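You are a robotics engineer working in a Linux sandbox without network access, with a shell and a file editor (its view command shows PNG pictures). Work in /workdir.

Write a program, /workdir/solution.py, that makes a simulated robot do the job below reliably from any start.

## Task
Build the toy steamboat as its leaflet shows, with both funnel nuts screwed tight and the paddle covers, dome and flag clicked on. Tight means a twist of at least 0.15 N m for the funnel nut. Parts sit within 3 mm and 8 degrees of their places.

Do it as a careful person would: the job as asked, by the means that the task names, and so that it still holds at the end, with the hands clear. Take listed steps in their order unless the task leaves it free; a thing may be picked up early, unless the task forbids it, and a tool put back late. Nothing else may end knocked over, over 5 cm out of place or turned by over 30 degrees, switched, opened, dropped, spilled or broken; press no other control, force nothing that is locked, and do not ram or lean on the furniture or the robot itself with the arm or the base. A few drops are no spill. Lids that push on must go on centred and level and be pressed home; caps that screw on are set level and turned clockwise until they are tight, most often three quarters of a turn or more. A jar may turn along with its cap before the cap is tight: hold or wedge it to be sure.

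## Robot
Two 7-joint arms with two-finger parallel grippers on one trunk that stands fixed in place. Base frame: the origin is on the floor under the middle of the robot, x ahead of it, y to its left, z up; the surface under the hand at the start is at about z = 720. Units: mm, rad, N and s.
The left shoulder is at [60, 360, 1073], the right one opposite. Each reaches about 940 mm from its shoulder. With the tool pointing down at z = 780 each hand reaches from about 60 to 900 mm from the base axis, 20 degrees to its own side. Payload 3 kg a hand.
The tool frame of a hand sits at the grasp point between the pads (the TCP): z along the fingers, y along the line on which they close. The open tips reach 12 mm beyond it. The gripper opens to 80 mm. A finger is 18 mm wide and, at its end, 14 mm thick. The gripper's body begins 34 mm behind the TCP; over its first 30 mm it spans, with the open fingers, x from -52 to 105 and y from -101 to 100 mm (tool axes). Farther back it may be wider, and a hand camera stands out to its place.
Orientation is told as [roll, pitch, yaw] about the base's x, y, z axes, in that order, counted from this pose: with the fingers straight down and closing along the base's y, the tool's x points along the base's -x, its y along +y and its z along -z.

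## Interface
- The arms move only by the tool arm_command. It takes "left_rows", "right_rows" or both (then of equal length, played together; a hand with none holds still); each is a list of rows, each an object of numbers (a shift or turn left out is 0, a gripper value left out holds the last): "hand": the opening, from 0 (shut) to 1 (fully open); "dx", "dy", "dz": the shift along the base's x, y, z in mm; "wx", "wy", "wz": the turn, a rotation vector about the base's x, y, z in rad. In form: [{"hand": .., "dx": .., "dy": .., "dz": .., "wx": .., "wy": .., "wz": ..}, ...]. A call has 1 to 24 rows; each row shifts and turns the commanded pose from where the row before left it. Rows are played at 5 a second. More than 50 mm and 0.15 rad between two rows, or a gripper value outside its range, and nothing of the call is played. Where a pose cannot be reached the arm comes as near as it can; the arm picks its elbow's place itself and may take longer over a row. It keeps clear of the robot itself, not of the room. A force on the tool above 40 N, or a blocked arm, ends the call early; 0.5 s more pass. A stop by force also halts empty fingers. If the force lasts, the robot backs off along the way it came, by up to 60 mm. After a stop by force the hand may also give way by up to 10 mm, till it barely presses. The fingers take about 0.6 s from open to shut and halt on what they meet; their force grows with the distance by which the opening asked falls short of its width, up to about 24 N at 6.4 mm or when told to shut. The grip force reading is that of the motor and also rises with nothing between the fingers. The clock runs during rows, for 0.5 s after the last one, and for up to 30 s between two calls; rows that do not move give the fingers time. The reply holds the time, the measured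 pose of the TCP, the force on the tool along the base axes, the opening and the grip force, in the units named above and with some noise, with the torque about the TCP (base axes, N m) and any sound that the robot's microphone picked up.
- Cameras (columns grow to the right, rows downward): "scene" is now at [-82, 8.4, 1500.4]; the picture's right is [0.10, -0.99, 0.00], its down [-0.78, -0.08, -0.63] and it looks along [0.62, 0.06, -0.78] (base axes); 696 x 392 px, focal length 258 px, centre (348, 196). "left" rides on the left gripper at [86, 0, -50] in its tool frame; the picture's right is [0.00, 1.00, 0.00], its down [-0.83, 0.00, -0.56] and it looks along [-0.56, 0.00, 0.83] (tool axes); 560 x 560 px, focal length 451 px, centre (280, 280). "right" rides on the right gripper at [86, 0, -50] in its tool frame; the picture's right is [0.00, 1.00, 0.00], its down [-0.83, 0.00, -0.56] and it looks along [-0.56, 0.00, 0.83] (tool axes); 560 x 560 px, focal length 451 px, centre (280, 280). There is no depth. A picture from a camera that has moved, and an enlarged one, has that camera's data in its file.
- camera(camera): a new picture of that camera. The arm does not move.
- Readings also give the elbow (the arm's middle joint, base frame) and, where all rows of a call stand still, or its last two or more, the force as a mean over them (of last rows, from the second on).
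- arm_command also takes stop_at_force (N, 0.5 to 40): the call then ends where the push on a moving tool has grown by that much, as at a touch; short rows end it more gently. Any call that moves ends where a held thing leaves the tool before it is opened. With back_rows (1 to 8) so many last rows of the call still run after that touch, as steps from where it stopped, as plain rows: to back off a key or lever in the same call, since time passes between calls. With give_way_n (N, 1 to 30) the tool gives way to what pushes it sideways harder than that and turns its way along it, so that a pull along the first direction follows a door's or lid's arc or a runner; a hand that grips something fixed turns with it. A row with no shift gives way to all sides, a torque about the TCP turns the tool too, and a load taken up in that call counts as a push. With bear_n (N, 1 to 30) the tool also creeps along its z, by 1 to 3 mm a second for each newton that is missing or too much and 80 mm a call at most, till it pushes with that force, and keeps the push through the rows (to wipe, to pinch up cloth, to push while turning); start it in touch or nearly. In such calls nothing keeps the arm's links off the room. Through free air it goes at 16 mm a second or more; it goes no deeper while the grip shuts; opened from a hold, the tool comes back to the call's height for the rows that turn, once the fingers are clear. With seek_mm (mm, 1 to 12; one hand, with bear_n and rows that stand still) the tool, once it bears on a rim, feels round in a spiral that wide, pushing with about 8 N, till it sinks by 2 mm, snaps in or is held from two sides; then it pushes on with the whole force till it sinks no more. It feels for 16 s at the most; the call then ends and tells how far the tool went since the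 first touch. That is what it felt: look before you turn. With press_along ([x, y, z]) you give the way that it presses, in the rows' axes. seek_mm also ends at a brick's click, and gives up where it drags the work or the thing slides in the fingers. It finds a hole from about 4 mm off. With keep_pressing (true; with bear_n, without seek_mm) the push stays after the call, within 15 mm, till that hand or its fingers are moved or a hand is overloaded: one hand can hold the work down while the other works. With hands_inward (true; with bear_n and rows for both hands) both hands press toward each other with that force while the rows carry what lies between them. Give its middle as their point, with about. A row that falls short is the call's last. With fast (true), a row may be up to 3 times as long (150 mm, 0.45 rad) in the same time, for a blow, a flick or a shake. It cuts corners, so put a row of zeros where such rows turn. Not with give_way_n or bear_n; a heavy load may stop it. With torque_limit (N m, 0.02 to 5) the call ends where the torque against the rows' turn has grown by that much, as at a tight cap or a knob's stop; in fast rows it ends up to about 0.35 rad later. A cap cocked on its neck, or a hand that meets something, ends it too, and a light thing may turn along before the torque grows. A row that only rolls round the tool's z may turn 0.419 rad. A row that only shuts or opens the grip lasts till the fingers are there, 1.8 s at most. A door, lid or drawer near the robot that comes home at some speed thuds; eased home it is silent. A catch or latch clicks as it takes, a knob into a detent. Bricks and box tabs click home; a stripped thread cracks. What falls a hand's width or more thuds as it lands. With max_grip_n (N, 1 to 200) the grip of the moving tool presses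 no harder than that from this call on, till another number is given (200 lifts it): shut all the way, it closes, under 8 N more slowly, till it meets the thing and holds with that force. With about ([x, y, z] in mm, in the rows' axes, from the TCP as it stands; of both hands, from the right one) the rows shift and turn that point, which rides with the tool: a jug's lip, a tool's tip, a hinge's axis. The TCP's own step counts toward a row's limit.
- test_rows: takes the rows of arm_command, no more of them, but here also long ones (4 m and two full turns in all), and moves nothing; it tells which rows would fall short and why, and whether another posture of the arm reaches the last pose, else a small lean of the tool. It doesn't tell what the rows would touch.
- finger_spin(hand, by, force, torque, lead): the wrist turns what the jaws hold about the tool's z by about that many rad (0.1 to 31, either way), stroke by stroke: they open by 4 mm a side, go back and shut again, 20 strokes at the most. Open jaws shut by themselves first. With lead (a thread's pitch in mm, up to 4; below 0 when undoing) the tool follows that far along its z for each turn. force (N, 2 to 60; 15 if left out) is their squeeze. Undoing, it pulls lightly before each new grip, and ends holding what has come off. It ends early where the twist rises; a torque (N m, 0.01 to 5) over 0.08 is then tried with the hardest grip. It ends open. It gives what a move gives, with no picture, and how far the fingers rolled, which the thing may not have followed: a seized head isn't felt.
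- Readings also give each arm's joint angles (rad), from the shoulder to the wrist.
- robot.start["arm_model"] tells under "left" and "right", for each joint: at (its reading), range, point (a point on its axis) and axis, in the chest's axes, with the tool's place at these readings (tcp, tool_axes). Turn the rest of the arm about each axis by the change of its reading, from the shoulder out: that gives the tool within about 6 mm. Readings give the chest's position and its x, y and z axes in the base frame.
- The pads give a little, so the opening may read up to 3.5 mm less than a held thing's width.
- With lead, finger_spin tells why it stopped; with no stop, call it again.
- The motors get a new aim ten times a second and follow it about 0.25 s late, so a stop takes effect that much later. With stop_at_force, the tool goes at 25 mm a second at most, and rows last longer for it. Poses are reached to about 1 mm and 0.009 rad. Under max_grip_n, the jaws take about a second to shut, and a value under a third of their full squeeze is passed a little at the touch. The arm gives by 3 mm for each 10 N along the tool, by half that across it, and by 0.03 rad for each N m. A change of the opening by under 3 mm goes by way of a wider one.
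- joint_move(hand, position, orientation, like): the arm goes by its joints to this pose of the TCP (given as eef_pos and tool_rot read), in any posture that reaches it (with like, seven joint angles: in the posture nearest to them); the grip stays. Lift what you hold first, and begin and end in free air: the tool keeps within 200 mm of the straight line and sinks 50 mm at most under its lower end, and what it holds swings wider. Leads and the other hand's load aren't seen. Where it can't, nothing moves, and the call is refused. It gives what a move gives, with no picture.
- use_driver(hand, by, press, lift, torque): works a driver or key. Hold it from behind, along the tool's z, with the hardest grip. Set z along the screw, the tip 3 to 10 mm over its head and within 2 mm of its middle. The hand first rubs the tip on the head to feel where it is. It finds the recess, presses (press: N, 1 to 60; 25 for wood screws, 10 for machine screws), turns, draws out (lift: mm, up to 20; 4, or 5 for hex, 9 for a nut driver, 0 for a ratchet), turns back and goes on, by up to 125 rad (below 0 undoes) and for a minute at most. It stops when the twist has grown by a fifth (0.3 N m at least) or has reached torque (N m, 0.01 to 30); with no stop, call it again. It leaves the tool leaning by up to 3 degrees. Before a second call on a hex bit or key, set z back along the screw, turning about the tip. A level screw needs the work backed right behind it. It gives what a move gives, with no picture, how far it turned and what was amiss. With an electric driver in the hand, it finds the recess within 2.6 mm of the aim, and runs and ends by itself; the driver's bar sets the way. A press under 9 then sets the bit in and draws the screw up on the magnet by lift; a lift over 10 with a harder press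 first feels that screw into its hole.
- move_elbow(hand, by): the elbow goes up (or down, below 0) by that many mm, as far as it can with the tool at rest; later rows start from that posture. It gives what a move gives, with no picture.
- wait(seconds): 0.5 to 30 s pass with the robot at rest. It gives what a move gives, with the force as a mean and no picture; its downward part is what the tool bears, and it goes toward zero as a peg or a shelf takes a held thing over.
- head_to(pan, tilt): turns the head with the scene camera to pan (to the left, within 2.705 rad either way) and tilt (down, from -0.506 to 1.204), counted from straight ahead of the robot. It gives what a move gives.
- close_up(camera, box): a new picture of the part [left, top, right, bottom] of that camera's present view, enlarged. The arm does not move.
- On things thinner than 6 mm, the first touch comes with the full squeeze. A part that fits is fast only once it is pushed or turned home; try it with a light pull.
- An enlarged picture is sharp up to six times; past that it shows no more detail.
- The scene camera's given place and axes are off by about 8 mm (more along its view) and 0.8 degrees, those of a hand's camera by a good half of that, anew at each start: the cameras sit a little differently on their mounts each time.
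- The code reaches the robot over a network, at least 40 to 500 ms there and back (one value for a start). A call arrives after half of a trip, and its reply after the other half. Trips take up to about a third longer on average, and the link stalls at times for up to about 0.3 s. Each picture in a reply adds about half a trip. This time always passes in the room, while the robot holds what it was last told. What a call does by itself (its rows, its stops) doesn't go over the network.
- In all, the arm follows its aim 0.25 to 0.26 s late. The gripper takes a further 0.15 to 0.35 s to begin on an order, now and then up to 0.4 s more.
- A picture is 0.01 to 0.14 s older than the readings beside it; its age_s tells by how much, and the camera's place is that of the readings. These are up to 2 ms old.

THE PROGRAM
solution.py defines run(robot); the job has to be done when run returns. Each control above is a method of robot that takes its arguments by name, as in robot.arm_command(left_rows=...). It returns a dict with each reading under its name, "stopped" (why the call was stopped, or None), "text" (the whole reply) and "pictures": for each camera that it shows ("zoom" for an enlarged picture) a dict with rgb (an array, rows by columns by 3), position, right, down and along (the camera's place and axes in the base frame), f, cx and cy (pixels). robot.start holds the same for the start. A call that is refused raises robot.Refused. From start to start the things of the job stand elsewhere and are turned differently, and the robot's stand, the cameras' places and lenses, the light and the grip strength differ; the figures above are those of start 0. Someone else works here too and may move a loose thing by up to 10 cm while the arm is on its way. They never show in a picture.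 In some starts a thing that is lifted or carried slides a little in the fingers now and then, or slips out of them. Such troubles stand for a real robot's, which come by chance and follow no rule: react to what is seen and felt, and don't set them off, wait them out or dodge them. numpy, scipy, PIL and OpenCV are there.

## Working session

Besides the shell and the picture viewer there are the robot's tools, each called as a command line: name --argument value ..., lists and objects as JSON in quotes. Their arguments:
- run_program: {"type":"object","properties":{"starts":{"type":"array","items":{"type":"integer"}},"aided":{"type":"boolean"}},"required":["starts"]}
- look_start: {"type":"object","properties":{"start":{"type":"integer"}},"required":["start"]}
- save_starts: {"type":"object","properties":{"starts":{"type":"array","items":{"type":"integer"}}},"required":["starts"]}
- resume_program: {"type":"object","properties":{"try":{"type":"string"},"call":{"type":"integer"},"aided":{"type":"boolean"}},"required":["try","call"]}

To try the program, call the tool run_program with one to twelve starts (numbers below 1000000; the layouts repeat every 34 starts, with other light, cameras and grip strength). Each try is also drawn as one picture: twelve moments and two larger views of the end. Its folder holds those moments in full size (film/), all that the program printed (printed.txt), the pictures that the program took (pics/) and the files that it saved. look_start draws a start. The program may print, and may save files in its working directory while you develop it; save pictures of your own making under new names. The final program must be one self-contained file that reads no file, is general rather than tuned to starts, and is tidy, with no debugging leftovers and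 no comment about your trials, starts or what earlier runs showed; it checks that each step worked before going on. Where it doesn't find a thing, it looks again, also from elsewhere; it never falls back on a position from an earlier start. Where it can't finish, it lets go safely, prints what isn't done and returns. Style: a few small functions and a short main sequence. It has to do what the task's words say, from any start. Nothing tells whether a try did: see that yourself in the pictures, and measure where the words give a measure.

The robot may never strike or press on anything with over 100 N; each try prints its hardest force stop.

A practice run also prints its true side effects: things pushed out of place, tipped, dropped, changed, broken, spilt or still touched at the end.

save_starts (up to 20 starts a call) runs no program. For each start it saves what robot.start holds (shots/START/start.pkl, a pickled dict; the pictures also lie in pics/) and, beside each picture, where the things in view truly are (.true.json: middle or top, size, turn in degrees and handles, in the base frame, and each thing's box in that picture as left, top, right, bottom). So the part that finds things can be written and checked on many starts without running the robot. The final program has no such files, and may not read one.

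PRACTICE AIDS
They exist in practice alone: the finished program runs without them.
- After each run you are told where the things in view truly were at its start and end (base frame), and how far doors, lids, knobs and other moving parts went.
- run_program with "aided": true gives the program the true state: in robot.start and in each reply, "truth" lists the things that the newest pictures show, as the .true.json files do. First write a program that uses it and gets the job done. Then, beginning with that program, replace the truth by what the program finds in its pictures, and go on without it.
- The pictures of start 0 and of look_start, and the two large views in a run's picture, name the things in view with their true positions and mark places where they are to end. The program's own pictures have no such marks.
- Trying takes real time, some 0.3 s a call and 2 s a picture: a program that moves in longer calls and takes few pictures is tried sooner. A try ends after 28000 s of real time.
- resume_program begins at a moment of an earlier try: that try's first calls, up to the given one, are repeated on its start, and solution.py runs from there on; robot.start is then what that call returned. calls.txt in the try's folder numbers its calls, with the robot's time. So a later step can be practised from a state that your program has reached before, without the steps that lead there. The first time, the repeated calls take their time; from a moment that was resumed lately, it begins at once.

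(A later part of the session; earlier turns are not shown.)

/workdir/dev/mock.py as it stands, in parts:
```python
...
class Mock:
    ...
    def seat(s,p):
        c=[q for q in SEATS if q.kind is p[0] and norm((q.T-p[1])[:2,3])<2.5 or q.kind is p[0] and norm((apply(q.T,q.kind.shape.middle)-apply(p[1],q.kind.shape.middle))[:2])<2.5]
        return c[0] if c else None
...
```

run_program --starts '[30,31,32,33,15,69,70,72,75,76,81,87]'

```text
start 30: the program ran to its end; ended at 1116 s after 684 calls; force stops 0; side effects: none; picture: runs/025_start30/film.png
truly, at the start (base frame, mm): ballast weight middle [374.0, -70.0, 740.0], turned -40.0 degrees; steamboat cabin middle [445.0, 115.0, 743.0], turned -88.0 degrees; cabin roof middle [361.0, 110.0, 741.0], turned -90.0 degrees; steamboat funnel middle [318.0, 380.0, 737.0], turned -150.0 degrees; paddle wheel middle [450.0, 356.0, 759.0], turned -90.0 degrees; steamboat funnel middle [472.0, 440.0, 737.0], turned -114.0 degrees; paddle wheel middle [370.0, 356.0, 759.0], turned -90.0 degrees; steamboat wheelhouse middle [374.0, 248.0, 753.0], turned 74.0 degrees; steamboat mast middle [630.0, -140.0, 768.0], turned -90.0 degrees; orange lifebuoy middle [522.0, -162.0, 734.0], turned 106.0 degrees; white lifebuoy middle [477.0, -108.0, 734.0], turned -79.0 degrees; purple lifebuoy middle [410.0, 17.0, 734.0], turned -162.0 degrees; duck captain middle [723.0, -165.0, 741.0], turned -118.0 degrees; funnel nut middle [373.0, -260.0, 727.0], turned -167.0 degrees; paddle cover middle [556.0, 496.0, 732.0], turned -110.0 degrees; funnel nut middle [310.0, -165.0, 727.0], turned 1.0 degrees
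truly, at the end (base frame, mm): steamboat cabin middle [578.0, 146.0, 779.0], turned -91.0 degrees; cabin roof middle [579.0, 147.0, 797.0], turned -91.0 degrees; steamboat funnel middle [578.0, 118.0, 818.0], turned -151.0 degrees; steamboat funnel middle [579.0, 175.0, 818.0], turned -115.0 degrees; steamboat wheelhouse middle [578.0, 64.0, 789.0], turned 75.0 degrees; steamboat mast middle [577.0, -27.0, 804.0], turned -90.0 degrees; orange lifebuoy middle [580.0, 228.0, 770.0], turned -179.0 degrees; white lifebuoy middle [580.0, 228.0, 781.0], turned -5.0 degrees; purple lifebuoy middle [579.0, 229.0, 792.0], turned -12.0 degrees; duck captain middle [578.0, 15.0, 786.0], turned -92.0 degrees; funnel nut middle [578.0, 117.0, 841.0], turned 175.0 degrees; paddle cover middle [513.0, 147.0, 777.0], turned -91.0 degrees; funnel nut middle [579.0, 175.0, 841.0], turned -15.0 degrees; paddle cover middle [645.0, 145.0, 777.0], turned -91.0 degrees; wheelhouse dome middle [578.0, 64.0, 816.0], turned -128.0 degrees; steamboat flag middle [577.0, -15.0, 843.0], turned -91.0 degrees
The steamboat is built.

start 31: the program ran to its end; ended at 1668 s after 1091 calls; force stops 0; side effects: none; picture: runs/025_start31/film.png
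truly, at the start (base frame, mm): ballast weight middle [604.0, 172.0, 740.0], turned 152.0 degrees; steamboat cabin middle [595.0, 65.0, 743.0], turned -88.0 degrees; cabin roof middle [511.0, 60.0, 741.0], turned -90.0 degrees; steamboat funnel middle [537.0, -49.0, 746.0], turned 149.0 degrees; paddle wheel middle [600.0, 306.0, 759.0], turned -90.0 degrees; steamboat funnel middle [482.0, -27.0, 746.0], turned 141.0 degrees; paddle wheel middle [520.0, 306.0, 759.0], turned -90.0 degrees; steamboat wheelhouse middle [908.0, 321.0, 744.0], turned -165.0 degrees; steamboat mast middle [780.0, -190.0, 768.0], turned -90.0 degrees; orange lifebuoy middle [799.0, -139.0, 734.0], turned 57.0 degrees; white lifebuoy middle [922.0, -198.0, 725.0], turned 54.0 degrees; purple lifebuoy middle [699.0, -273.0, 725.0], turned 170.0 degrees; duck captain middle [615.0, -56.0, 750.0], turned 80.0 degrees; funnel nut middle [624.0, -316.0, 727.0], turned 162.0 degrees; paddle cover middle [752.0, 302.0, 741.0], turned -166.0 degrees; funnel nut middle [486.0, -126.0, 736.0], turned -86.0 degrees
truly, at the end (base frame, mm): steamboat cabin middle [728.0, 94.0, 779.0], turned -90.0 degrees; cabin roof middle [728.0, 93.0, 797.0], turned -90.0 degrees; steamboat funnel middle [728.0, 123.0, 818.0], turned 150.0 degrees; steamboat funnel middle [728.0, 65.0, 818.0], turned 141.0 degrees; steamboat wheelhouse middle [727.0, 10.0, 789.0], turned -91.0 degrees; steamboat mast middle [727.0, -79.0, 804.0], turned -90.0 degrees; orange lifebuoy middle [728.0, 176.0, 770.0], turned 118.0 degrees; white lifebuoy middle [922.0, -198.0, 725.0], turned 54.0 degrees; purple lifebuoy middle [728.0, 177.0, 781.0], turned -85.0 degrees; duck captain middle [728.0, -38.0, 786.0], turned -88.0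 degrees; funnel nut middle [727.0, 65.0, 841.0], turned 57.0 degrees; paddle cover middle [793.0, 94.0, 777.0], turned 90.0 degrees; funnel nut middle [727.0, 123.0, 841.0], turned -105.0 degrees; paddle cover middle [661.0, 94.0, 777.0], turned -90.0 degrees; wheelhouse dome middle [727.0, 10.0, 816.0], turned -164.0 degrees; steamboat flag middle [727.0, -67.0, 843.0], turned -90.0 degrees
the right arm does not reach that far
the right arm does not reach that far
the right arm does not reach that far
the right arm does not reach that far
the right arm does not reach that far
FAILED 17
Not done: white lifebuoy

start 32: the program ran to its end; ended at 1207 s after 673 calls; force stops 0; side effects: none; picture: runs/025_start32/film.png
truly, at the start (base frame, mm): ballast weight middle [497.0, -241.0, 740.0], turned -156.0 degrees; steamboat cabin middle [495.0, 15.0, 743.0], turned -88.0 degrees; cabin roof middle [411.0, 10.0, 741.0], turned -90.0 degrees; steamboat funnel middle [652.0, 258.0, 746.0], turned -171.0 degrees; paddle wheel middle [500.0, 256.0, 759.0], turned -90.0 degrees; steamboat funnel middle [612.0, 325.0, 731.0], turned -171.0 degrees; paddle wheel middle [420.0, 256.0, 759.0], turned -90.0 degrees; steamboat wheelhouse middle [490.0, 145.0, 753.0], turned -90.0 degrees; steamboat mast middle [680.0, -240.0, 768.0], turned -90.0 degrees; orange lifebuoy middle [504.0, -393.0, 725.0], turned 104.0 degrees; white lifebuoy middle [805.0, -263.0, 725.0], turned -20.0 degrees; purple lifebuoy middle [572.0, -346.0, 725.0], turned -150.0 degrees; duck captain middle [514.0, -180.0, 750.0], turned -170.0 degrees; funnel nut middle [394.0, -338.0, 727.0], turned 162.0 degrees; paddle cover middle [594.0, 209.0, 741.0], turned -3.0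 degrees; funnel nut middle [517.0, -80.0, 736.0], turned -91.0 degrees
truly, at the end (base frame, mm): steamboat cabin middle [628.0, 43.0, 779.0], turned -91.0 degrees; cabin roof middle [628.0, 44.0, 797.0], turned -91.0 degrees; steamboat funnel middle [628.0, 73.0, 818.0], turned -171.0 degrees; steamboat funnel middle [627.0, 15.0, 818.0], turned 125.0 degrees; steamboat wheelhouse middle [627.0, -39.0, 789.0], turned -74.0 degrees; steamboat mast middle [626.0, -130.0, 804.0], turned -90.0 degrees; orange lifebuoy middle [630.0, 126.0, 770.0], turned 119.0 degrees; white lifebuoy middle [630.0, 126.0, 781.0], turned -36.0 degrees; purple lifebuoy middle [630.0, 126.0, 792.0], turned -106.0 degrees; duck captain middle [626.0, -88.0, 786.0], turned -91.0 degrees; funnel nut middle [628.0, 15.0, 841.0], turned 30.0 degrees; paddle cover middle [694.0, 43.0, 777.0], turned -91.0 degrees; funnel nut middle [629.0, 73.0, 841.0], turned -109.0 degrees; paddle cover middle [562.0, 45.0, 777.0], turned 89.0 degrees; wheelhouse dome middle [627.0, -39.0, 816.0], turned 131.0 degrees; steamboat flag middle [626.0, -118.0, 843.0], turned -91.0 degrees
The steamboat is built.

start 33: the program ran to its end; ended at 1130 s after 625 calls; force stops 0; side effects: none; picture: runs/025_start33/film.png
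truly, at the start (base frame, mm): ballast weight middle [472.0, -146.0, 740.0], turned 82.0 degrees; steamboat cabin middle [495.0, -35.0, 743.0], turned -88.0 degrees; cabin roof middle [411.0, -40.0, 741.0], turned -90.0 degrees; steamboat funnel middle [398.0, -120.0, 746.0], turned 82.0 degrees; paddle wheel middle [500.0, 206.0, 759.0], turned -90.0 degrees; steamboat funnel middle [455.0, 66.0, 746.0], turned -9.0 degrees; paddle wheel middle [420.0, 206.0, 759.0], turned -90.0 degrees; steamboat wheelhouse middle [551.0, 203.0, 753.0], turned -7.0 degrees; steamboat mast middle [680.0, -290.0, 768.0], turned -90.0 degrees; orange lifebuoy middle [775.0, -319.0, 725.0], turned -9.0 degrees; white lifebuoy middle [372.0, -307.0, 731.0], turned 46.0 degrees; purple lifebuoy middle [568.0, -249.0, 734.0], turned 62.0 degrees; duck captain middle [477.0, -233.0, 750.0], turned -36.0 degrees; funnel nut middle [563.0, -370.0, 727.0], turned 70.0 degrees; paddle cover middle [528.0, 307.0, 732.0], turned -59.0 degrees; funnel nut middle [487.0, -398.0, 727.0], turned -47.0 degrees
truly, at the end (base frame, mm): steamboat cabin middle [628.0, -7.0, 779.0], turned -90.0 degrees; cabin roof middle [628.0, -7.0, 797.0], turned -90.0 degrees; steamboat funnel middle [628.0, -35.0, 818.0], turned 82.0 degrees; steamboat funnel middle [628.0, 23.0, 818.0], turned -11.0 degrees; steamboat wheelhouse middle [628.0, -89.0, 789.0], turned -112.0 degrees; steamboat mast middle [626.0, -179.0, 804.0], turned -90.0 degrees; orange lifebuoy middle [629.0, 75.0, 770.0], turned -24.0 degrees; white lifebuoy middle [629.0, 77.0, 781.0], turned -75.0 degrees; purple lifebuoy middle [629.0, 77.0, 792.0], turned 107.0 degrees; duck captain middle [627.0, -138.0, 786.0], turned -90.0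 degrees; funnel nut middle [628.0, 23.0, 841.0], turned 55.0 degrees; paddle cover middle [562.0, -6.0, 777.0], turned -90.0 degrees; funnel nut middle [628.0, -35.0, 841.0], turned -70.0 degrees; paddle cover middle [694.0, -7.0, 777.0], turned 90.0 degrees; wheelhouse dome middle [628.0, -89.0, 816.0], turned -70.0 degrees; steamboat flag middle [626.0, -167.0, 843.0], turned -89.0 degrees
The steamboat is built.

start 15: the program ran to its end; ended at 1275 s after 744 calls; force stops 0; side effects: none; picture: runs/025_start15/film.png
truly, at the start (base frame, mm): ballast weight middle [519.0, -422.0, 731.0], turned -110.0 degrees; steamboat cabin middle [545.0, -85.0, 743.0], turned -88.0 degrees; cabin roof middle [461.0, -90.0, 741.0], turned -90.0 degrees; steamboat funnel middle [630.0, 192.0, 746.0], turned 25.0 degrees; paddle wheel middle [550.0, 156.0, 759.0], turned -90.0 degrees; steamboat funnel middle [500.0, 248.0, 737.0], turned 72.0 degrees; paddle wheel middle [470.0, 156.0, 759.0], turned -90.0 degrees; steamboat wheelhouse middle [652.0, 280.0, 744.0], turned -155.0 degrees; steamboat mast middle [730.0, -340.0, 768.0], turned -90.0 degrees; orange lifebuoy middle [775.0, -368.0, 733.0], turned 153.0 degrees; white lifebuoy middle [486.0, 68.0, 734.0], turned 64.0 degrees; purple lifebuoy middle [442.0, -415.0, 725.0], turned 69.0 degrees; duck captain middle [764.0, -300.0, 750.0], turned -4.0 degrees; funnel nut middle [422.0, 115.0, 733.0], turned 179.0 degrees; paddle cover middle [629.0, 84.0, 741.0], turned -176.0 degrees; funnel nut middle [450.0, -274.0, 736.0], turned -134.0 degrees
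truly, at the end (base frame, mm): steamboat cabin middle [678.0, -56.0, 779.0], turned -91.0 degrees; cabin roof middle [678.0, -55.0, 797.0], turned -91.0 degrees; steamboat funnel middle [679.0, -27.0, 818.0], turned 23.0 degrees; steamboat funnel middle [677.0, -85.0, 818.0], turned 72.0 degrees; steamboat wheelhouse middle [677.0, -138.0, 789.0], turned 100.0 degrees; steamboat mast middle [676.0, -229.0, 804.0], turned -84.0 degrees; orange lifebuoy middle [679.0, 27.0, 770.0], turned 84.0 degrees; purple lifebuoy middle [680.0, 27.0, 792.0], turned 69.0 degrees; duck captain middle [676.0, -188.0, 786.0], turned -90.0 degrees; funnel nut middle [679.0, -27.0, 841.0], turned 54.0 degrees; paddle cover middle [744.0, -57.0, 777.0], turned -91.0 degrees; funnel nut middle [678.0, -85.0, 841.0], turned -158.0 degrees; paddle cover middle [612.0, -54.0, 777.0], turned -92.0 degrees; wheelhouse dome middle [677.0, -138.0, 816.0], turned -23.0 degrees; steamboat flag middle [676.0, -217.0, 843.0], turned -91.0 degrees
the flag does not sit right
The steamboat is built.

start 69: the program ran to its end; ended at 1765 s after 986 calls; force stops 0; side effects: none; picture: runs/025_start69/film.png
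truly, at the start (base frame, mm): ballast weight middle [624.0, -136.0, 740.0], turned 21.0 degrees; steamboat cabin middle [445.0, 65.0, 743.0], turned -88.0 degrees; cabin roof middle [361.0, 60.0, 741.0], turned -90.0 degrees; steamboat funnel middle [413.0, 171.0, 746.0], turned -30.0 degrees; paddle wheel middle [450.0, 306.0, 759.0], turned -90.0 degrees; steamboat funnel middle [316.0, 191.0, 737.0], turned 13.0 degrees; paddle wheel middle [370.0, 306.0, 759.0], turned -90.0 degrees; steamboat wheelhouse middle [550.0, 405.0, 744.0], turned -83.0 degrees; steamboat mast middle [630.0, -190.0, 768.0], turned -90.0 degrees; orange lifebuoy middle [517.0, -236.0, 732.0], turned 67.0 degrees; white lifebuoy middle [448.0, -49.0, 734.0], turned -138.0 degrees; purple lifebuoy middle [399.0, -110.0, 734.0], turned 90.0 degrees; duck captain middle [693.0, -229.0, 741.0], turned 105.0 degrees; funnel nut middle [313.0, -93.0, 727.0], turned -161.0 degrees; paddle cover middle [540.0, 295.0, 741.0], turned -86.0 degrees; funnel nut middle [448.0, -315.0, 727.0], turned 44.0 degrees
truly, at the end (base frame, mm): steamboat cabin middle [578.0, 96.0, 779.0], turned -89.0 degrees; cabin roof middle [577.0, 95.0, 797.0], turned -89.0 degrees; steamboat funnel middle [577.0, 124.0, 818.0], turned -22.0 degrees; steamboat funnel middle [579.0, 67.0, 818.0], turned 14.0 degrees; steamboat wheelhouse middle [579.0, 12.0, 789.0], turned -137.0 degrees; steamboat mast middle [580.0, -78.0, 804.0], turned -90.0 degrees; orange lifebuoy middle [576.0, 178.0, 770.0], turned 100.0 degrees; white lifebuoy middle [577.0, 178.0, 781.0], turned -63.0 degrees; purple lifebuoy middle [577.0, 178.0, 792.0], turned -105.0 degrees; duck captain middle [580.0, -36.0, 786.0], turned -89.0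 degrees; funnel nut middle [577.0, 124.0, 841.0], turned -175.0 degrees; paddle cover middle [512.0, 94.0, 777.0], turned -89.0 degrees; funnel nut middle [578.0, 66.0, 841.0], turned 7.0 degrees; paddle cover middle [644.0, 96.0, 777.0], turned 91.0 degrees; wheelhouse dome middle [579.0, 12.0, 816.0], turned -57.0 degrees; steamboat flag middle [581.0, -66.0, 843.0], turned -91.0 degrees
the right arm did not arrive: test drop
the ballast slipped out of the fingers
the ballast is no longer where it was
the left arm did not arrive: test drop
the paddle cover slipped out of the fingers
The steamboat is built.

start 70: the program ran to its end; ended at 2138 s after 1150 calls; force stops 1, the hardest at 40 N; side effects: none; picture: runs/025_start70/film.png
truly, at the start (base frame, mm): ballast weight middle [770.0, -241.0, 731.0], turned 48.0 degrees; steamboat cabin middle [417.0, 174.0, 743.0], turned 172.0 degrees; cabin roof middle [361.0, 10.0, 741.0], turned -90.0 degrees; steamboat funnel middle [307.0, -88.0, 737.0], turned 86.0 degrees; paddle wheel middle [450.0, 256.0, 759.0], turned -90.0 degrees; steamboat funnel middle [411.0, 334.0, 737.0], turned -3.0 degrees; paddle wheel middle [370.0, 256.0, 759.0], turned -90.0 degrees; steamboat wheelhouse middle [596.0, 283.0, 753.0], turned -7.0 degrees; steamboat mast middle [630.0, -240.0, 768.0], turned -90.0 degrees; orange lifebuoy middle [349.0, -150.0, 734.0], turned -138.0 degrees; white lifebuoy middle [443.0, -250.0, 734.0], turned -27.0 degrees; purple lifebuoy middle [552.0, -323.0, 725.0], turned 41.0 degrees; duck captain middle [440.0, -394.0, 741.0], turned -19.0 degrees; funnel nut middle [404.0, -81.0, 736.0], turned -78.0 degrees; paddle cover middle [513.0, 268.0, 741.0],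 turned 81.0 degrees; funnel nut middle [459.0, -190.0, 736.0], turned 91.0 degrees
truly, at the end (base frame, mm): steamboat cabin middle [576.0, 46.0, 779.0], turned -91.0 degrees; cabin roof middle [576.0, 46.0, 797.0], turned -91.0 degrees; steamboat funnel middle [576.0, 18.0, 818.0], turned 86.0 degrees; steamboat funnel middle [577.0, 76.0, 818.0], turned -4.0 degrees; steamboat wheelhouse middle [577.0, -37.0, 789.0], turned 79.0 degrees; steamboat mast middle [676.0, -123.0, 726.0], turned 180.0 degrees; orange lifebuoy middle [349.0, -150.0, 734.0], turned -138.0 degrees; white lifebuoy middle [443.0, -254.0, 734.0], turned -27.0 degrees; purple lifebuoy middle [552.0, -323.0, 725.0], turned 41.0 degrees; duck captain middle [576.0, -85.0, 786.0], turned -91.0 degrees; funnel nut middle [577.0, 76.0, 841.0], turned -101.0 degrees; paddle cover middle [511.0, 47.0, 777.0], turned 90.0 degrees; funnel nut middle [576.0, 18.0, 841.0], turned 70.0 degrees; paddle cover middle [643.0, 46.0, 777.0], turned 90.0 degrees; wheelhouse dome middle [316.0, -223.0, 734.0], turned 23.0 degrees; steamboat flag middle [566.0, -388.0, 731.0], turned 108.0 degrees
the left arm did not arrive: test drop
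the paddle wheel slipped out of the fingers
the hand met something on its way to the paddle wheel
the hand met something on its way to the paddle wheel
the left arm did not arrive: test drop
 - way[k] * ((np.cumsum(length)[k] - along) / length[k])[:, None]
             ~~~~^^^^^^
IndexError: index 0 is out of bounds for axis 0 with size 0

start 72: the program ran to its end; ended at 2135 s after 1372 calls; force stops 0; side effects: none; picture: runs/025_start72/film.png
truly, at the start (base frame, mm): ballast weight middle [402.0, -351.0, 731.0], turned -52.0 degrees; steamboat cabin middle [495.0, 15.0, 743.0], turned -88.0 degrees; cabin roof middle [411.0, 10.0, 741.0], turned -90.0 degrees; steamboat funnel middle [527.0, 359.0, 737.0], turned -80.0 degrees; paddle wheel middle [500.0, 256.0, 759.0], turned -90.0 degrees; steamboat funnel middle [563.0, 248.0, 746.0], turned -179.0 degrees; paddle wheel middle [420.0, 256.0, 759.0], turned -90.0 degrees; steamboat wheelhouse middle [490.0, 145.0, 753.0], turned -90.0 degrees; steamboat mast middle [680.0, -240.0, 768.0], turned -90.0 degrees; orange lifebuoy middle [462.0, -316.0, 725.0], turned -175.0 degrees; white lifebuoy middle [431.0, 120.0, 734.0], turned -72.0 degrees; purple lifebuoy middle [545.0, -369.0, 725.0], turned 92.0 degrees; duck captain middle [513.0, -98.0, 750.0], turned -151.0 degrees; funnel nut middle [484.0, -157.0, 736.0], turned -154.0 degrees; paddle cover middle [411.0, 399.0, 732.0], turned -138.0 degrees; funnel nut middle [455.0, -88.0, 736.0], turned -167.0 degrees
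truly, at the end (base frame, mm): steamboat cabin middle [627.0, 45.0, 779.0], turned -90.0 degrees; cabin roof middle [627.0, 45.0, 797.0], turned -90.0 degrees; steamboat funnel middle [627.0, 16.0, 818.0], turned -82.0 degrees; paddle wheel middle [691.0, 45.0, 759.0], turned -90.0 degrees; steamboat funnel middle [627.0, 74.0, 818.0], turned 180.0 degrees; steamboat wheelhouse middle [628.0, -39.0, 789.0], turned -76.0 degrees; steamboat mast middle [628.0, -128.0, 804.0], turned -90.0 degrees; orange lifebuoy middle [627.0, 126.0, 770.0], turned -175.0 degrees; white lifebuoy middle [627.0, 126.0, 781.0], turned 2.0 degrees; purple lifebuoy middle [627.0, 128.0, 792.0], turned -162.0 degrees; duck captain middle [628.0, -87.0, 786.0], turned -89.0 degrees; funnel nut middle [627.0, 16.0, 841.0], turned -176.0 degrees; paddle cover middle [411.0, 399.0, 732.0], turned -138.0 degrees; funnel nut middle [627.0, 74.0, 841.0], turned 26.0 degrees; paddle cover middle [561.0, 45.0, 777.0], turned -90.0 degrees; wheelhouse dome middle [628.0, -39.0, 816.0], turned 77.0 degrees
the right arm did not arrive: test drop
the ballast slipped out of the fingers
the left arm did not arrive: test drop
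the paddle cover slipped out of the fingers
FAILED 3
the right arm did not arrive: test drop
Not done: paddle cover

start 75: the program ran to its end; ended at 1222 s after 724 calls; force stops 0; side effects: none; picture: runs/025_start75/film.png
truly, at the start (base frame, mm): ballast weight middle [635.0, -184.0, 731.0], turned -132.0 degrees; steamboat cabin middle [395.0, 65.0, 743.0], turned -88.0 degrees; cabin roof middle [311.0, 60.0, 741.0], turned -90.0 degrees; steamboat funnel middle [466.0, -134.0, 746.0], turned -71.0 degrees; paddle wheel middle [400.0, 306.0, 759.0], turned -90.0 degrees; steamboat funnel middle [292.0, 245.0, 746.0], turned -176.0 degrees; paddle wheel middle [320.0, 306.0, 759.0], turned -90.0 degrees; steamboat wheelhouse middle [346.0, 432.0, 744.0], turned -5.0 degrees; steamboat mast middle [580.0, -190.0, 768.0], turned -90.0 degrees; orange lifebuoy middle [402.0, -179.0, 734.0], turned 123.0 degrees; white lifebuoy middle [315.0, -205.0, 734.0], turned -137.0 degrees; purple lifebuoy middle [433.0, -279.0, 725.0], turned 82.0 degrees; duck captain middle [582.0, -135.0, 750.0], turned -140.0 degrees; funnel nut middle [267.0, 195.0, 732.0], turned 78.0 degrees; paddle cover middle [379.0, 190.0, 741.0], turned 73.0 degrees; funnel nut middle [391.0, -120.0, 736.0], turned -43.0 degrees
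truly, at the end (base frame, mm): steamboat cabin middle [528.0, 94.0, 779.0], turned -89.0 degrees; cabin roof middle [528.0, 94.0, 797.0], turned -89.0 degrees; steamboat funnel middle [529.0, 64.0, 818.0], turned -70.0 degrees; steamboat funnel middle [528.0, 122.0, 818.0], turned -176.0 degrees; steamboat wheelhouse middle [529.0, 10.0, 789.0], turned -50.0 degrees; steamboat mast middle [531.0, -79.0, 804.0], turned -104.0 degrees; orange lifebuoy middle [528.0, 176.0, 770.0], turned -132.0 degrees; white lifebuoy middle [528.0, 176.0, 781.0], turned -47.0 degrees; purple lifebuoy middle [528.0, 176.0, 792.0], turned -171.0 degrees; duck captain middle [530.0, -39.0, 786.0], turned -89.0 degrees; funnel nut middle [528.0, 123.0, 841.0], turned -16.0 degrees; paddle cover middle [594.0, 94.0, 777.0], turned 90.0 degrees; funnel nut middle [529.0, 65.0, 841.0], turned -63.0 degrees; paddle cover middle [462.0, 93.0, 777.0], turned 91.0 degrees; wheelhouse dome middle [529.0, 10.0, 816.0], turned -63.0 degrees; steamboat flag middle [531.0, -67.0, 843.0], turned -90.0 degrees
the flag does not sit right
The steamboat is built.

start 76: the program ran to its end; ended at 2387 s after 1366 calls; force stops 1, the hardest at 40 N; side effects: none; picture: runs/025_start76/film.png
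truly, at the start (base frame, mm): ballast weight middle [383.0, 200.0, 740.0], turned 176.0 degrees; steamboat cabin middle [393.0, -104.0, 743.0], turned -87.0 degrees; cabin roof middle [311.0, 110.0, 741.0], turned -90.0 degrees; steamboat funnel middle [268.0, 205.0, 737.0], turned 46.0 degrees; paddle wheel middle [400.0, 356.0, 759.0], turned -90.0 degrees; steamboat funnel middle [441.0, 309.0, 746.0], turned 178.0 degrees; paddle wheel middle [320.0, 356.0, 759.0], turned -90.0 degrees; steamboat wheelhouse middle [301.0, 8.0, 753.0], turned -13.0 degrees; steamboat mast middle [580.0, -140.0, 768.0], turned -90.0 degrees; orange lifebuoy middle [454.0, -228.0, 725.0], turned -126.0 degrees; white lifebuoy middle [368.0, -236.0, 725.0], turned -118.0 degrees; purple lifebuoy middle [547.0, -184.0, 733.0], turned -17.0 degrees; duck captain middle [695.0, -122.0, 741.0], turned 113.0 degrees; funnel nut middle [514.0, -286.0, 727.0], turned -94.0 degrees; paddle cover middle [484.0, 486.0, 732.0], turned 66.0 degrees; funnel nut middle [378.0, 4.0, 736.0], turned 37.0 degrees
truly, at the end (base frame, mm): steamboat cabin middle [529.0, 147.0, 779.0], turned -91.0 degrees; cabin roof middle [530.0, 146.0, 797.0], turned -90.0 degrees; steamboat funnel middle [530.0, 118.0, 818.0], turned 46.0 degrees; steamboat funnel middle [530.0, 176.0, 818.0], turned 179.0 degrees; steamboat wheelhouse middle [530.0, 64.0, 789.0], turned 0.0 degrees; steamboat mast middle [387.0, -192.0, 726.0], turned -91.0 degrees; orange lifebuoy middle [530.0, 229.0, 770.0], turned 12.0 degrees; white lifebuoy middle [530.0, 229.0, 781.0], turned 48.0 degrees; purple lifebuoy middle [529.0, 229.0, 792.0], turned -50.0 degrees; duck captain middle [529.0, 14.0, 786.0], turned -92.0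 degrees; funnel nut middle [529.0, 118.0, 841.0], turned -116.0 degrees; paddle cover middle [463.0, 147.0, 777.0], turned 90.0 degrees; funnel nut middle [529.0, 176.0, 841.0], turned 19.0 degrees; paddle cover middle [595.0, 147.0, 777.0], turned -90.0 degrees; wheelhouse dome middle [530.0, 64.0, 816.0], turned -67.0 degrees; yellow t-shirt middle [646.0, 554.0, 750.0]
the left arm did not arrive: test drop
the paddle wheel slipped out of the fingers
the left arm did not arrive: test drop
the paddle cover slipped out of the fingers
the right arm did not arrive: test drop
FAILED 13
FAILED 15
Not done: mast, flag

start 81: the program ran to its end; ended at 3353 s after 2031 calls; force stops 0; side effects: none; picture: runs/025_start81/film.png
truly, at the start (base frame, mm): ballast weight middle [660.0, -401.0, 731.0], turned 143.0 degrees; steamboat cabin middle [545.0, -35.0, 743.0], turned -88.0 degrees; cabin roof middle [461.0, -40.0, 741.0], turned -90.0 degrees; steamboat funnel middle [412.0, 291.0, 737.0], turned 63.0 degrees; paddle wheel middle [550.0, 206.0, 759.0], turned -90.0 degrees; steamboat funnel middle [407.0, 111.0, 737.0], turned 9.0 degrees; paddle wheel middle [470.0, 206.0, 759.0], turned -90.0 degrees; steamboat wheelhouse middle [690.0, 175.0, 753.0], turned -2.0 degrees; steamboat mast middle [730.0, -290.0, 768.0], turned -90.0 degrees; orange lifebuoy middle [419.0, -244.0, 731.0], turned -102.0 degrees; white lifebuoy middle [769.0, -331.0, 731.0], turned 105.0 degrees; purple lifebuoy middle [547.0, -139.0, 734.0], turned -152.0 degrees; duck captain middle [493.0, -243.0, 750.0], turned 142.0 degrees; funnel nut middle [491.0, -184.0, 736.0], turned -79.0 degrees; paddle cover middle [666.0, 311.0, 732.0], turned 172.0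 degrees; funnel nut middle [545.0, -263.0, 736.0], turned 81.0 degrees
truly, at the end (base frame, mm): steamboat cabin middle [677.0, -5.0, 779.0], turned -90.0 degrees; cabin roof middle [677.0, -5.0, 797.0], turned -90.0 degrees; steamboat funnel middle [677.0, -34.0, 818.0], turned 64.0 degrees; steamboat funnel middle [677.0, 24.0, 818.0], turned 9.0 degrees; steamboat wheelhouse middle [677.0, -87.0, 789.0], turned 136.0 degrees; steamboat mast middle [757.0, -132.0, 735.0], turned 174.0 degrees; orange lifebuoy middle [678.0, 78.0, 770.0], turned 133.0 degrees; white lifebuoy middle [678.0, 77.0, 781.0], turned -86.0 degrees; purple lifebuoy middle [677.0, 78.0, 792.0], turned -84.0 degrees; duck captain middle [676.0, -137.0, 786.0], turned -91.0 degrees; funnel nut middle [677.0, 24.0, 841.0], turned -97.0 degrees; paddle cover middle [611.0, -5.0, 777.0], turned 90.0 degrees; funnel nut middle [677.0, -34.0, 841.0], turned 62.0 degrees; paddle cover middle [743.0, -5.0, 777.0], turned -90.0 degrees; wheelhouse dome middle [677.0, -87.0, 816.0], turned -39.0 degrees; steamboat flag middle [509.0, 105.0, 740.0], turned -90.0 degrees
the left arm did not arrive: test drop
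the paddle wheel slipped out of the fingers
the right arm did not arrive: test drop
the cabin slipped out of the fingers
the left arm did not arrive: test drop
FAILED 13
FAILED 15
Not done: mast, flag

start 87: the program ran to its end; ended at 1794 s after 908 calls; force stops 0; side effects: none; picture: runs/025_start87/film.png
truly, at the start (base frame, mm): ballast weight middle [483.0, -409.0, 731.0], turned -84.0 degrees; steamboat cabin middle [495.0, -35.0, 743.0], turned -88.0 degrees; cabin roof middle [411.0, -40.0, 741.0], turned -90.0 degrees; steamboat funnel middle [364.0, -129.0, 737.0], turned 155.0 degrees; paddle wheel middle [500.0, 206.0, 759.0], turned -90.0 degrees; steamboat funnel middle [469.0, 88.0, 746.0], turned -161.0 degrees; paddle wheel middle [420.0, 206.0, 759.0], turned -90.0 degrees; steamboat wheelhouse middle [552.0, 320.0, 739.0], turned 6.0 degrees; steamboat mast middle [680.0, -290.0, 768.0], turned -90.0 degrees; orange lifebuoy middle [574.0, -289.0, 734.0], turned -86.0 degrees; white lifebuoy middle [583.0, -406.0, 725.0], turned -98.0 degrees; purple lifebuoy middle [376.0, -306.0, 733.0], turned -70.0 degrees; duck captain middle [630.0, -368.0, 733.0], turned 164.0 degrees; funnel nut middle [505.0, -337.0, 733.0], turned 72.0 degrees; paddle cover middle [501.0, 338.0, 732.0], turned -95.0 degrees; funnel nut middle [384.0, 63.0, 736.0], turned -3.0 degrees
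truly, at the end (base frame, mm): steamboat cabin middle [628.0, -7.0, 779.0], turned -90.0 degrees; cabin roof middle [628.0, -6.0, 797.0], turned -90.0 degrees; steamboat funnel middle [628.0, -36.0, 818.0], turned 155.0 degrees; paddle wheel middle [693.0, -5.0, 759.0], turned -90.0 degrees; steamboat funnel middle [628.0, 23.0, 818.0], turned -161.0 degrees; paddle wheel middle [562.0, -7.0, 759.0], turned -88.0 degrees; steamboat wheelhouse middle [628.0, -89.0, 789.0], turned -5.0 degrees; steamboat mast middle [629.0, -180.0, 804.0], turned -70.0 degrees; orange lifebuoy middle [627.0, 75.0, 770.0], turned -100.0 degrees; white lifebuoy middle [627.0, 76.0, 781.0], turned -98.0 degrees; purple lifebuoy middle [627.0, 76.0, 792.0], turned 171.0 degrees; duck captain middle [629.0, -139.0, 786.0], turned -91.0 degrees; funnel nut middle [628.0, -35.0, 841.0], turned 51.0 degrees; paddle cover middle [562.0, -7.0, 777.0], turned -90.0 degrees; funnel nut middle [628.0, 23.0, 841.0], turned -18.0 degrees; paddle cover middle [694.0, -6.0, 777.0], turned -89.0 degrees
a ballast is not in sight
a ballast is not in sight
the ballast is no longer where it was
the mast slipped out of the fingers
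a mast is not in sight
The steamboat is built.
```

```bash
cd /workdir; cat > dev/seat.sh <<'E'
#!/bin/bash
# seat.sh RUN SEAT [all]
awk -v a="== seat $2 " -v b="== seat $(($2+1)) " 'index($0,a){p=1} index($0,b){p=0} p' /workdir/runs/$1/log.txt | { [ -n "$3" ] && cat || grep -v -E "^   #|^ hull"; } | sed -E 's/ q\[[^]]*\]//; s/ [0-9.]+s$//; s/-0\.0/0/g; s/\.[0-9]([] ])/\1/g' | cut -c1-${W:-135}
E
chmod +x dev/seat.sh; dev/seat.sh 025_start31 17 all | head -24; echo; tail -22 runs/025_start70/log.txt | grep -E "File|Error" | cut -c1-100 | sed 's/.*solution.py//'; sed -n 150,199p src/a_geom.py
```

```text
== seat 17 white lifebuoy after call 580 cpu 40
 plan white lifebuoy seat  NONE
 plan white lifebuoy aside  NONE
   #582 1127s l 9 [-149 -130 219 | 0 0 45] F[ 0 -0 -0] o46   
   #583 1130s l joint_move [-505 -344 315 | -0 0 70] F[-0  0 -0] o46   
   #586 1136s r 19 [266 143 54 | 17 -10 60] F[-0  0 -0. ] o79   
   #589 1139s r 11 [323 91 88 | 20 5 105] F[0.  0 0] o79   
 refit white lifebuoy  [295 191 -44 | 0 0 1] moved 2 sup 0.53 sc 0.86 0.91 img 54
 plan white lifebuoy seat  NONE
 plan white lifebuoy aside  NONE
 plan white lifebuoy aside ['purple lifebuoy'] NONE
   #591 test_rows right hand would fall short row 3, 4 (row 3: the arm is stretched; short by 41 mm and 0.716 rad; no clear posture rea
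   #593 1143s r 9 [149 -128 219 | 0 -0 135] F[0 0 1] o79   
   #594 1146s r joint_move [149 -129 220 | -0 -0 135] F[-0  0  0] o79   
   #595 test_rows right hand would fall short row 3, 4 (row 3: the arm is stretched; short by 90 mm and 0.559 rad; no clear posture rea
   #596 test_rows right hand would fall short row 3, 4 (row 3: the arm is stretched; short by 90 mm and 0.559 rad; no clear posture rea
PRINT the right arm does not reach that far
   #597 1147s r 1 [149 -129 220 | -0 -0 135] F[ 0 -0  0] o79 stop=10  
   #599 1148s r 3 [151 -130 220 | -0 0 135] F[ 0 -0  0] o79   
   #600 1152s r joint_move [693 -353 318 | 0 -0 109] F[-0  1  0] o79   
survey 55: white  294 194 t0; purple 369 -29 t0 MISSING []
 plan white lifebuoy seat  NONE
 plan white lifebuoy aside  NONE
   #610 1159s r 19 [266 144 53 | 18 -10 60] F[ 0 -0  0] o79   

", line 740, in perches
", line 700, in identify
", line 678, in recognise
", line 577, in fit
", line 484, in outline
", line 195, in outline
IndexError: index 0 is out of bounds for axis 0 with size 0
        self.corners = np.unique(self.faces.reshape(-1, 3).round(3), axis=0)
        self.middle = (self.corners.min(0) + self.corners.max(0)) / 2
        self.radius = norm(self.corners - self.middle, axis=1).max()

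    def spots(self, count):
        """Points spread evenly over the surface, and the faces that they lie on."""
        n = np.arange(count) + 0.5
        face = np.searchsorted(np.cumsum(self.areas), n / count * self.areas.sum())
        u, v = np.sqrt(n * 0.7548777 % 1)[:, None], (n * 0.5698403 % 1)[:, None]
        a, b, c = self.faces[face].transpose(1, 0, 2)
        return a + u * (b - a) + u * v * (c - b), face

    @cached_property
    def probes(self):
        return self.spots(160)

    @cached_property
    def cloud(self):
        """Points on the faces and along the sharp edges, some 4 mm apart."""
        edges = [np.linspace(a, b, int(norm(b - a) / 4) + 2)[1:] for a, b in self.ends[self.sharp]]
        return np.concatenate([self.spots(int(self.areas.sum() / 25))[0], *edges])

    def facing(self, eye):
        return ((eye - self.faces[:, 0]) * self.normals).sum(1) > 0

    def hides(self, eye, points):
        """Which of the points the shape hides from the eye."""
        front = self.facing(eye)
        faces, rays = (self.faces[front] - eye).astype(np.float32), (points - eye).astype(np.float32)
        walls = np.cross(np.roll(faces, -1, 1), faces)
        i, j = np.nonzero((rays @ walls[:, 0].T >= 0) & (rays @ walls[:, 1].T >= 0) & (rays @ walls[:, 2].T >= 0))
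        normals = self.normals[front][j]
        share = (faces[j, 0] * normals).sum(1) / (rays[i] * normals).sum(1)
        hidden = np.zeros(len(points), bool)
        hidden[i[(1 - share) * norm(rays[i], axis=1) > 0.8]] = True
        return hidden

    def outline(self, eye, count):
        """Points on the edges that the eye sees, and the directions of these edges."""
        a, b = self.facing(eye)[self.sides].T
        ends = self.ends[(a != b) | (self.sharp & a)]
        way = ends[:, 1] - ends[:, 0]
        length = norm(np.cross(way, unit(ends[:, 0] - eye)), axis=1) + 1e-9
        along = (np.arange(count) + 0.5) / count * length.sum()
        k = np.searchsorted(np.cumsum(length), along)
        points = ends[k, 1] - way[k] * ((np.cumsum(length)[k] - along) / length[k])[:, None]
        seen = ~self.hides(eye, points)
        return points[seen], unit(way[k][seen])
```

```bash
cd /workdir; W=110 dev/seat.sh 025_start76 13 | uniq | head -50
```

```text
== seat 13 mast after call 626 cpu 65
 plan mast seat  right take [286 52 21 | -0 0 165] put [174 1 56 | 0 0 165] w12
 refit mast  [285 52 -35 | 0 0 12] moved 1 sup 0.59 sc 0.58 0.53 img 55
 plan mast seat  right take [285 52 21 | 0 0 165] put [174 1 56 | 0 0 165] w12
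TEST DROP mast row 4 of 6
PRINT the right arm did not arrive: test drop
PRINT the mast slipped out of the fingers
survey 56: dome 212 -215 t0; mast 345 -95 t89; orange 375 -74 t0; white  382 -160 t0; purple 331 19 t27; flag 
 plan mast seat  NONE
 plan mast aside  NONE
 refit mast  [356 -57 -38 | 85 -27 -8] moved 1 sup 0.62 sc 0.38 0.45 img 57
 plan mast seat  NONE
 plan mast aside  NONE
 plan mast aside ['orange lifebuoy', 'white lifebuoy', 'purple lifebuoy'] NONE
 plan mast seat  NONE
 plan mast aside  NONE
 refit mast LOST [313 -42 -38 | 85 -27 -8] moved 0 sup 0.02 sc 0.00 0.00 img 58
 refit mast  [331 -51 -41 | 88 -16 3] moved 24 sup 0.49 sc 0.23 0.08 0.10 img 59
 plan mast seat  NONE
 plan mast aside  NONE
 plan mast aside ['orange lifebuoy', 'white lifebuoy', 'purple lifebuoy'] NONE
 plan mast seat  NONE
 plan mast aside  NONE
 refit mast  [371 -64 10 | 103 -71 -42] moved 49 sup 0.36 sc 0.47 0.31 img 60
 plan mast seat  NONE
 plan mast aside  right take [341 -106 -17 | 39 -27 -125] put [-73 -213 24 | 29 50 150] w12
 refit mast LOST [371 -64 10 | 103 -71 -42] moved 0 sup 0.13 sc 0.21 0.02 img 61
 refit mast  [344 -47 -38 | 88 -14 -15] moved 30 sup 0.68 sc 0.64 0.46 0.65 img 62
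 plan mast seat  NONE
 plan mast aside  NONE
 plan mast aside ['orange lifebuoy', 'white lifebuoy', 'purple lifebuoy'] NONE
 plan mast seat  NONE
 plan mast aside  NONE
 refit mast  [337 -47 -39 | 89 -8 -1] moved 41 sup 0.65 sc 0.72 0.67 img 63
 plan mast seat  NONE
 plan mast aside  NONE
 plan mast aside ['orange lifebuoy', 'white lifebuoy', 'purple lifebuoy'] NONE
 plan mast seat  NONE
 plan mast aside  NONE
 refit mast  [343 -73 -38 | 89 -8 -3] moved 18 sup 0.60 sc 0.43 0.74 img 64
 plan mast seat  NONE
 plan mast aside  NONE
 plan mast aside ['orange lifebuoy', 'white lifebuoy', 'purple lifebuoy'] NONE
 plan mast seat  NONE
 plan mast aside  NONE
 refit mast  [331 -72 -39 | 90 0 -6] moved 36 sup 0.66 sc 0.70 0.42 img 65
 plan mast seat  NONE
 plan mast aside  NONE
 plan mast aside ['orange lifebuoy', 'white lifebuoy', 'purple lifebuoy'] NONE
 plan mast seat  NONE
```

```bash
cd /workdir; F='grep -v NONE'; echo 81; W=110 dev/seat.sh 025_start81 13 | $F | head -14; echo 70; W=110 dev/seat.sh 025_start70 13 | $F | head -22 | grep -v -E "File|\^|return"; echo 72; W=120 dev/seat.sh 025_start72 3 | $F | head -16; for s in 70 76; do grep -n -E "above 40|over 40|40 N|blocked" -B3 runs/025_start$s/log.txt | sed -E 's/ q\[[^]]*\]//' | cut -c1-170 | head -8; done
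```

```text
81
== seat 13 mast after call 688 cpu 109
 plan mast seat  right take [285 51 20 | 0 -0 120] put [173 -2 55 | 0 0 120] w12
 refit mast  [285 51 -35 | 0 0 -3] moved 0 sup 0.60 sc 0.53 0.53 img 57
 plan mast seat  right take [285 51 21 | 0 0 120] put [173 -2 55 | 0 0 120] w12
TEST DROP mast row 2 of 6
PRINT the right arm did not arrive: test drop
PRINT the mast slipped out of the fingers
survey 58: dome 320 -233 t0; orange 239 -260 t23; white  328 91 t25; purple 134 -132 t0; flag 243 109 t87 MISS
PRINT a mast is not in sight
 refit mast LOST [173 -2 -0 | 0 0 -0] moved 0 sup 0.09 sc 0.02 0.00 0.00 img 59
PRINT a mast is not in sight
survey 60: dome 319 -233 t0; mast 199 40 t78; orange 236 -260 t0; white  326 91 t0; purple 134 -131 t0; flag 2
 refit mast  [235 44 -30 | -8 -89 -109] moved 12 sup 0.70 sc 0.64 0.46 img 61
 refit mast  [225 50 -30 | -8 -89 -110] moved 33 sup 0.72 sc 0.58 0.67 img 62
70
== seat 13 mast after call 943 cpu 127
 plan mast seat  right take [286 52 21 | -0 0 120] put [172 -1 55 | 0 0 120] w12
 refit mast  [285 52 -35 | 0 0 -4] moved 1 sup 0.61 sc 0.55 0.58 img 80
 plan mast seat  right take [285 52 21 | 0 0 120] put [172 -1 55 | 0 0 120] w12
TEST DROP mast row 2 of 6
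PRINT the right arm did not arrive: test drop
PRINT the mast slipped out of the fingers
survey 81: dome 266 -265 t25; mast 191 60 t89; orange 195 -230 t0; white  298 -137 t10; purple 370 -26 t1; fla
 plan mast seat  right take [203 56 -19 | 8 23 161] put [170 -10 51 | 61 -16 -105] w12
 refit mast  [154 71 -31 | 25 86 66] moved 2 sup 0.43 sc 0.57 0.33 img 82
 plan mast seat  right take [204 57 -19 | 7 24 164] put [169 -11 51 | 61 -16 -105] w12
 in hand mast slip [-5 -0 3 | 0 0 -0] sup 0.49 sc 0.18 img 83
 in hand mast slip [-1 -0 -3 | -0 10 -1] sup 0.53 sc 0.04 img 84
 in hand mast slip [-0 0 0 | 0 0 -0] sup 0.49 sc 0.08 img 85
 refit mast LOST [172 -2 0 | 0 0 -0] moved 0 sup 0.10 sc 0.03 0.01 img 86
 refit mast LOST [172 -2 0 | 0 0 -0] moved 0 sup 0.09 sc 0.03 0.01 0.01 img 87
 INSPECT mast BAD [172 -2 0 | 0 0 -0] off [3 1 9] astray 3.86 sup 0.14 sc 0.05 0.02 img 88
PRINT the mast is no longer where it was
 refit mast  [135 120 -39 | 10 89 79] moved 141 sup 0.57 sc 0.32 0.34 0.68 img 89
 refit mast  [134 121 -38 | 10 89 89] moved 0 sup 0.58 sc 0.34 0.62 img 90
 refit mast  [135 120 -38 | 10 89 85] moved 44 sup 0.59 sc 0.45 0.68 img 91
 refit mast  [135 121 -38 | 10 89 88] moved 45 sup 0.63 sc 0.52 0.69 img 92
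72
== seat 3 paddle cover after call 159 cpu 23
 plan paddle cover seat  left take [-236 9 -17 | 0 0 96] put [0 66 17 | 0 0 0] w31
 refit paddle cover  [-236 9 -35 | 0 0 96] moved 1 sup 0.64 sc 0.78 0.68 img 12
 plan paddle cover seat  left take [-236 9 -18 | 0 0 96] put [0 66 17 | 0 0 0] w31
TEST DROP paddle cover row 8 of 15
PRINT the left arm did not arrive: test drop
PRINT the paddle cover slipped out of the fingers
survey 13: cabin 30 -133 t0; roof 35 -217 t0; wheelhouse -99 -139 t0; cover -353 -217 t0; cover -95 45 t124; dome 271 -1
 plan paddle cover aside  right take [-91 40 40 | 27 20 121] put [278 -70 -13 | 0 64 -0] w59
 refit paddle cover  [-109 105 -15 | 150 15 -17] moved 72 sup 0.52 sc 0.88 0.00 img 14
 plan paddle cover aside  left take [-113 102 -15 | -12 -29 36] put [257 -73 11 | 55 -32 -120] w31
 refit paddle cover  [-111 106 -14 | 146 18 -16] moved 1 sup 0.42 sc 0.48 0.49 img 15
 refit paddle cover  [-108 106 -16 | 153 28 -7] moved 48 sup 0.50 sc 0.81 0.88 img 16
 plan paddle cover aside  left take [-112 104 -16 | -7 -30 34] put [257 -73 11 | 55 -32 -120] w31
 refit paddle cover  [-109 107 -16 | 153 29 -7] moved 0 sup 0.52 sc 0.81 0.73 img 17
 plan paddle cover aside  left take [-112 104 -16 | -7 -30 34] put [257 -73 11 | 55 -32 -120] w31
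610-   #818 1608s l joint_move [-554.0 -200.5 315.6 | 0.1 -0.0 70] F[0.1 0.  0.1] o54.1   
611-   #820 1613s r 14 [296.6 -134.1 21.0 | 0.1 0.1 120] F[ 0.8  0.1 -0.1] o0.0   
612-   #821 1617s r 18 [296.4 -133.5 -12.1 | 0.1 0.1 120] F[0.1 0.1 0.2] o0.0 stop=3 row 16 (right hand): TOUCH 
613:   #822 1620s r 22 [312.3 -128.2 -12.0 | 0.0 0.2 120] F[ 0.4 -0.6 -0.2] o14.1 bear=4 row 14 (right hand): the force on the tool passed its limit at 40 N (the readings
614:   #823 1621s r 2 [312.3 -128.7 28.0 | 0.0 0.2 120] F[ 0.1  0.8 -0.1] o0.0   {'stops so far': '1, the hardest at 40 N'}
615- plan wheelhouse seat  right take [338.2 -119.4 -27.1 | 4.6 -11.8 -174] put [83.5 -0.9 45.8 | -0.0 -0.0 165] w38 0.1s
616:   #826 1625s r 14 [367.2 -117.3 21.8 | -0.1 20.6 180] F[-0.4  0.6  0.2] o50.5   {'stops so far': '1, the hardest at 40 N'}
617:   #829 1628s r 8 [328.9 -123.3 22.0 | 4.7 -11.6 -174] F[-0.5  0.5 -0.6] o50.5   {'stops so far': '1, the hardest at 40 N'}
551- plan mast aside ['orange lifebuoy', 'white lifebuoy', 'purple lifebuoy'] NONE 0.1s
552-   #685 1275s r 11 [325.6 -86.6 11.0 | 0.0 0.1 150] F[ 0.5 -0.7 -0.5] o0.0   
553-   #686 1278s r 18 [325.6 -86.3 -19.5 | -0.0 0.0 150] F[ 0.1 -0.1 -0.2] o0.0 stop=3 row 14 (right hand): TOUCH 
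554:   #687 1282s r 23 [332.3 -74.2 -19.0 | -0.0 0.0 150] F[-0.1  0.2  0.5] o13.7 bear=4 row 14 (right hand): the force on the tool passed its limit at 40 N (the readings
555:   #688 1283s r 2 [331.7 -74.1 20.0 | -0.0 0.0 150] F[-0.8  0.7  0.8] o0.0   {'stops so far': '1, the hardest at 40 N'}
556- plan mast seat  NONE 0.0s
557- plan mast aside  NONE 0.1s
558:   #691 1287s r 11 [344.5 -51.6 32.0 | 0.2 -0.1 -150] F[-0.9 -0.8  0.4] o79.5   {'stops so far': '1, the hardest at 40 N'}
```

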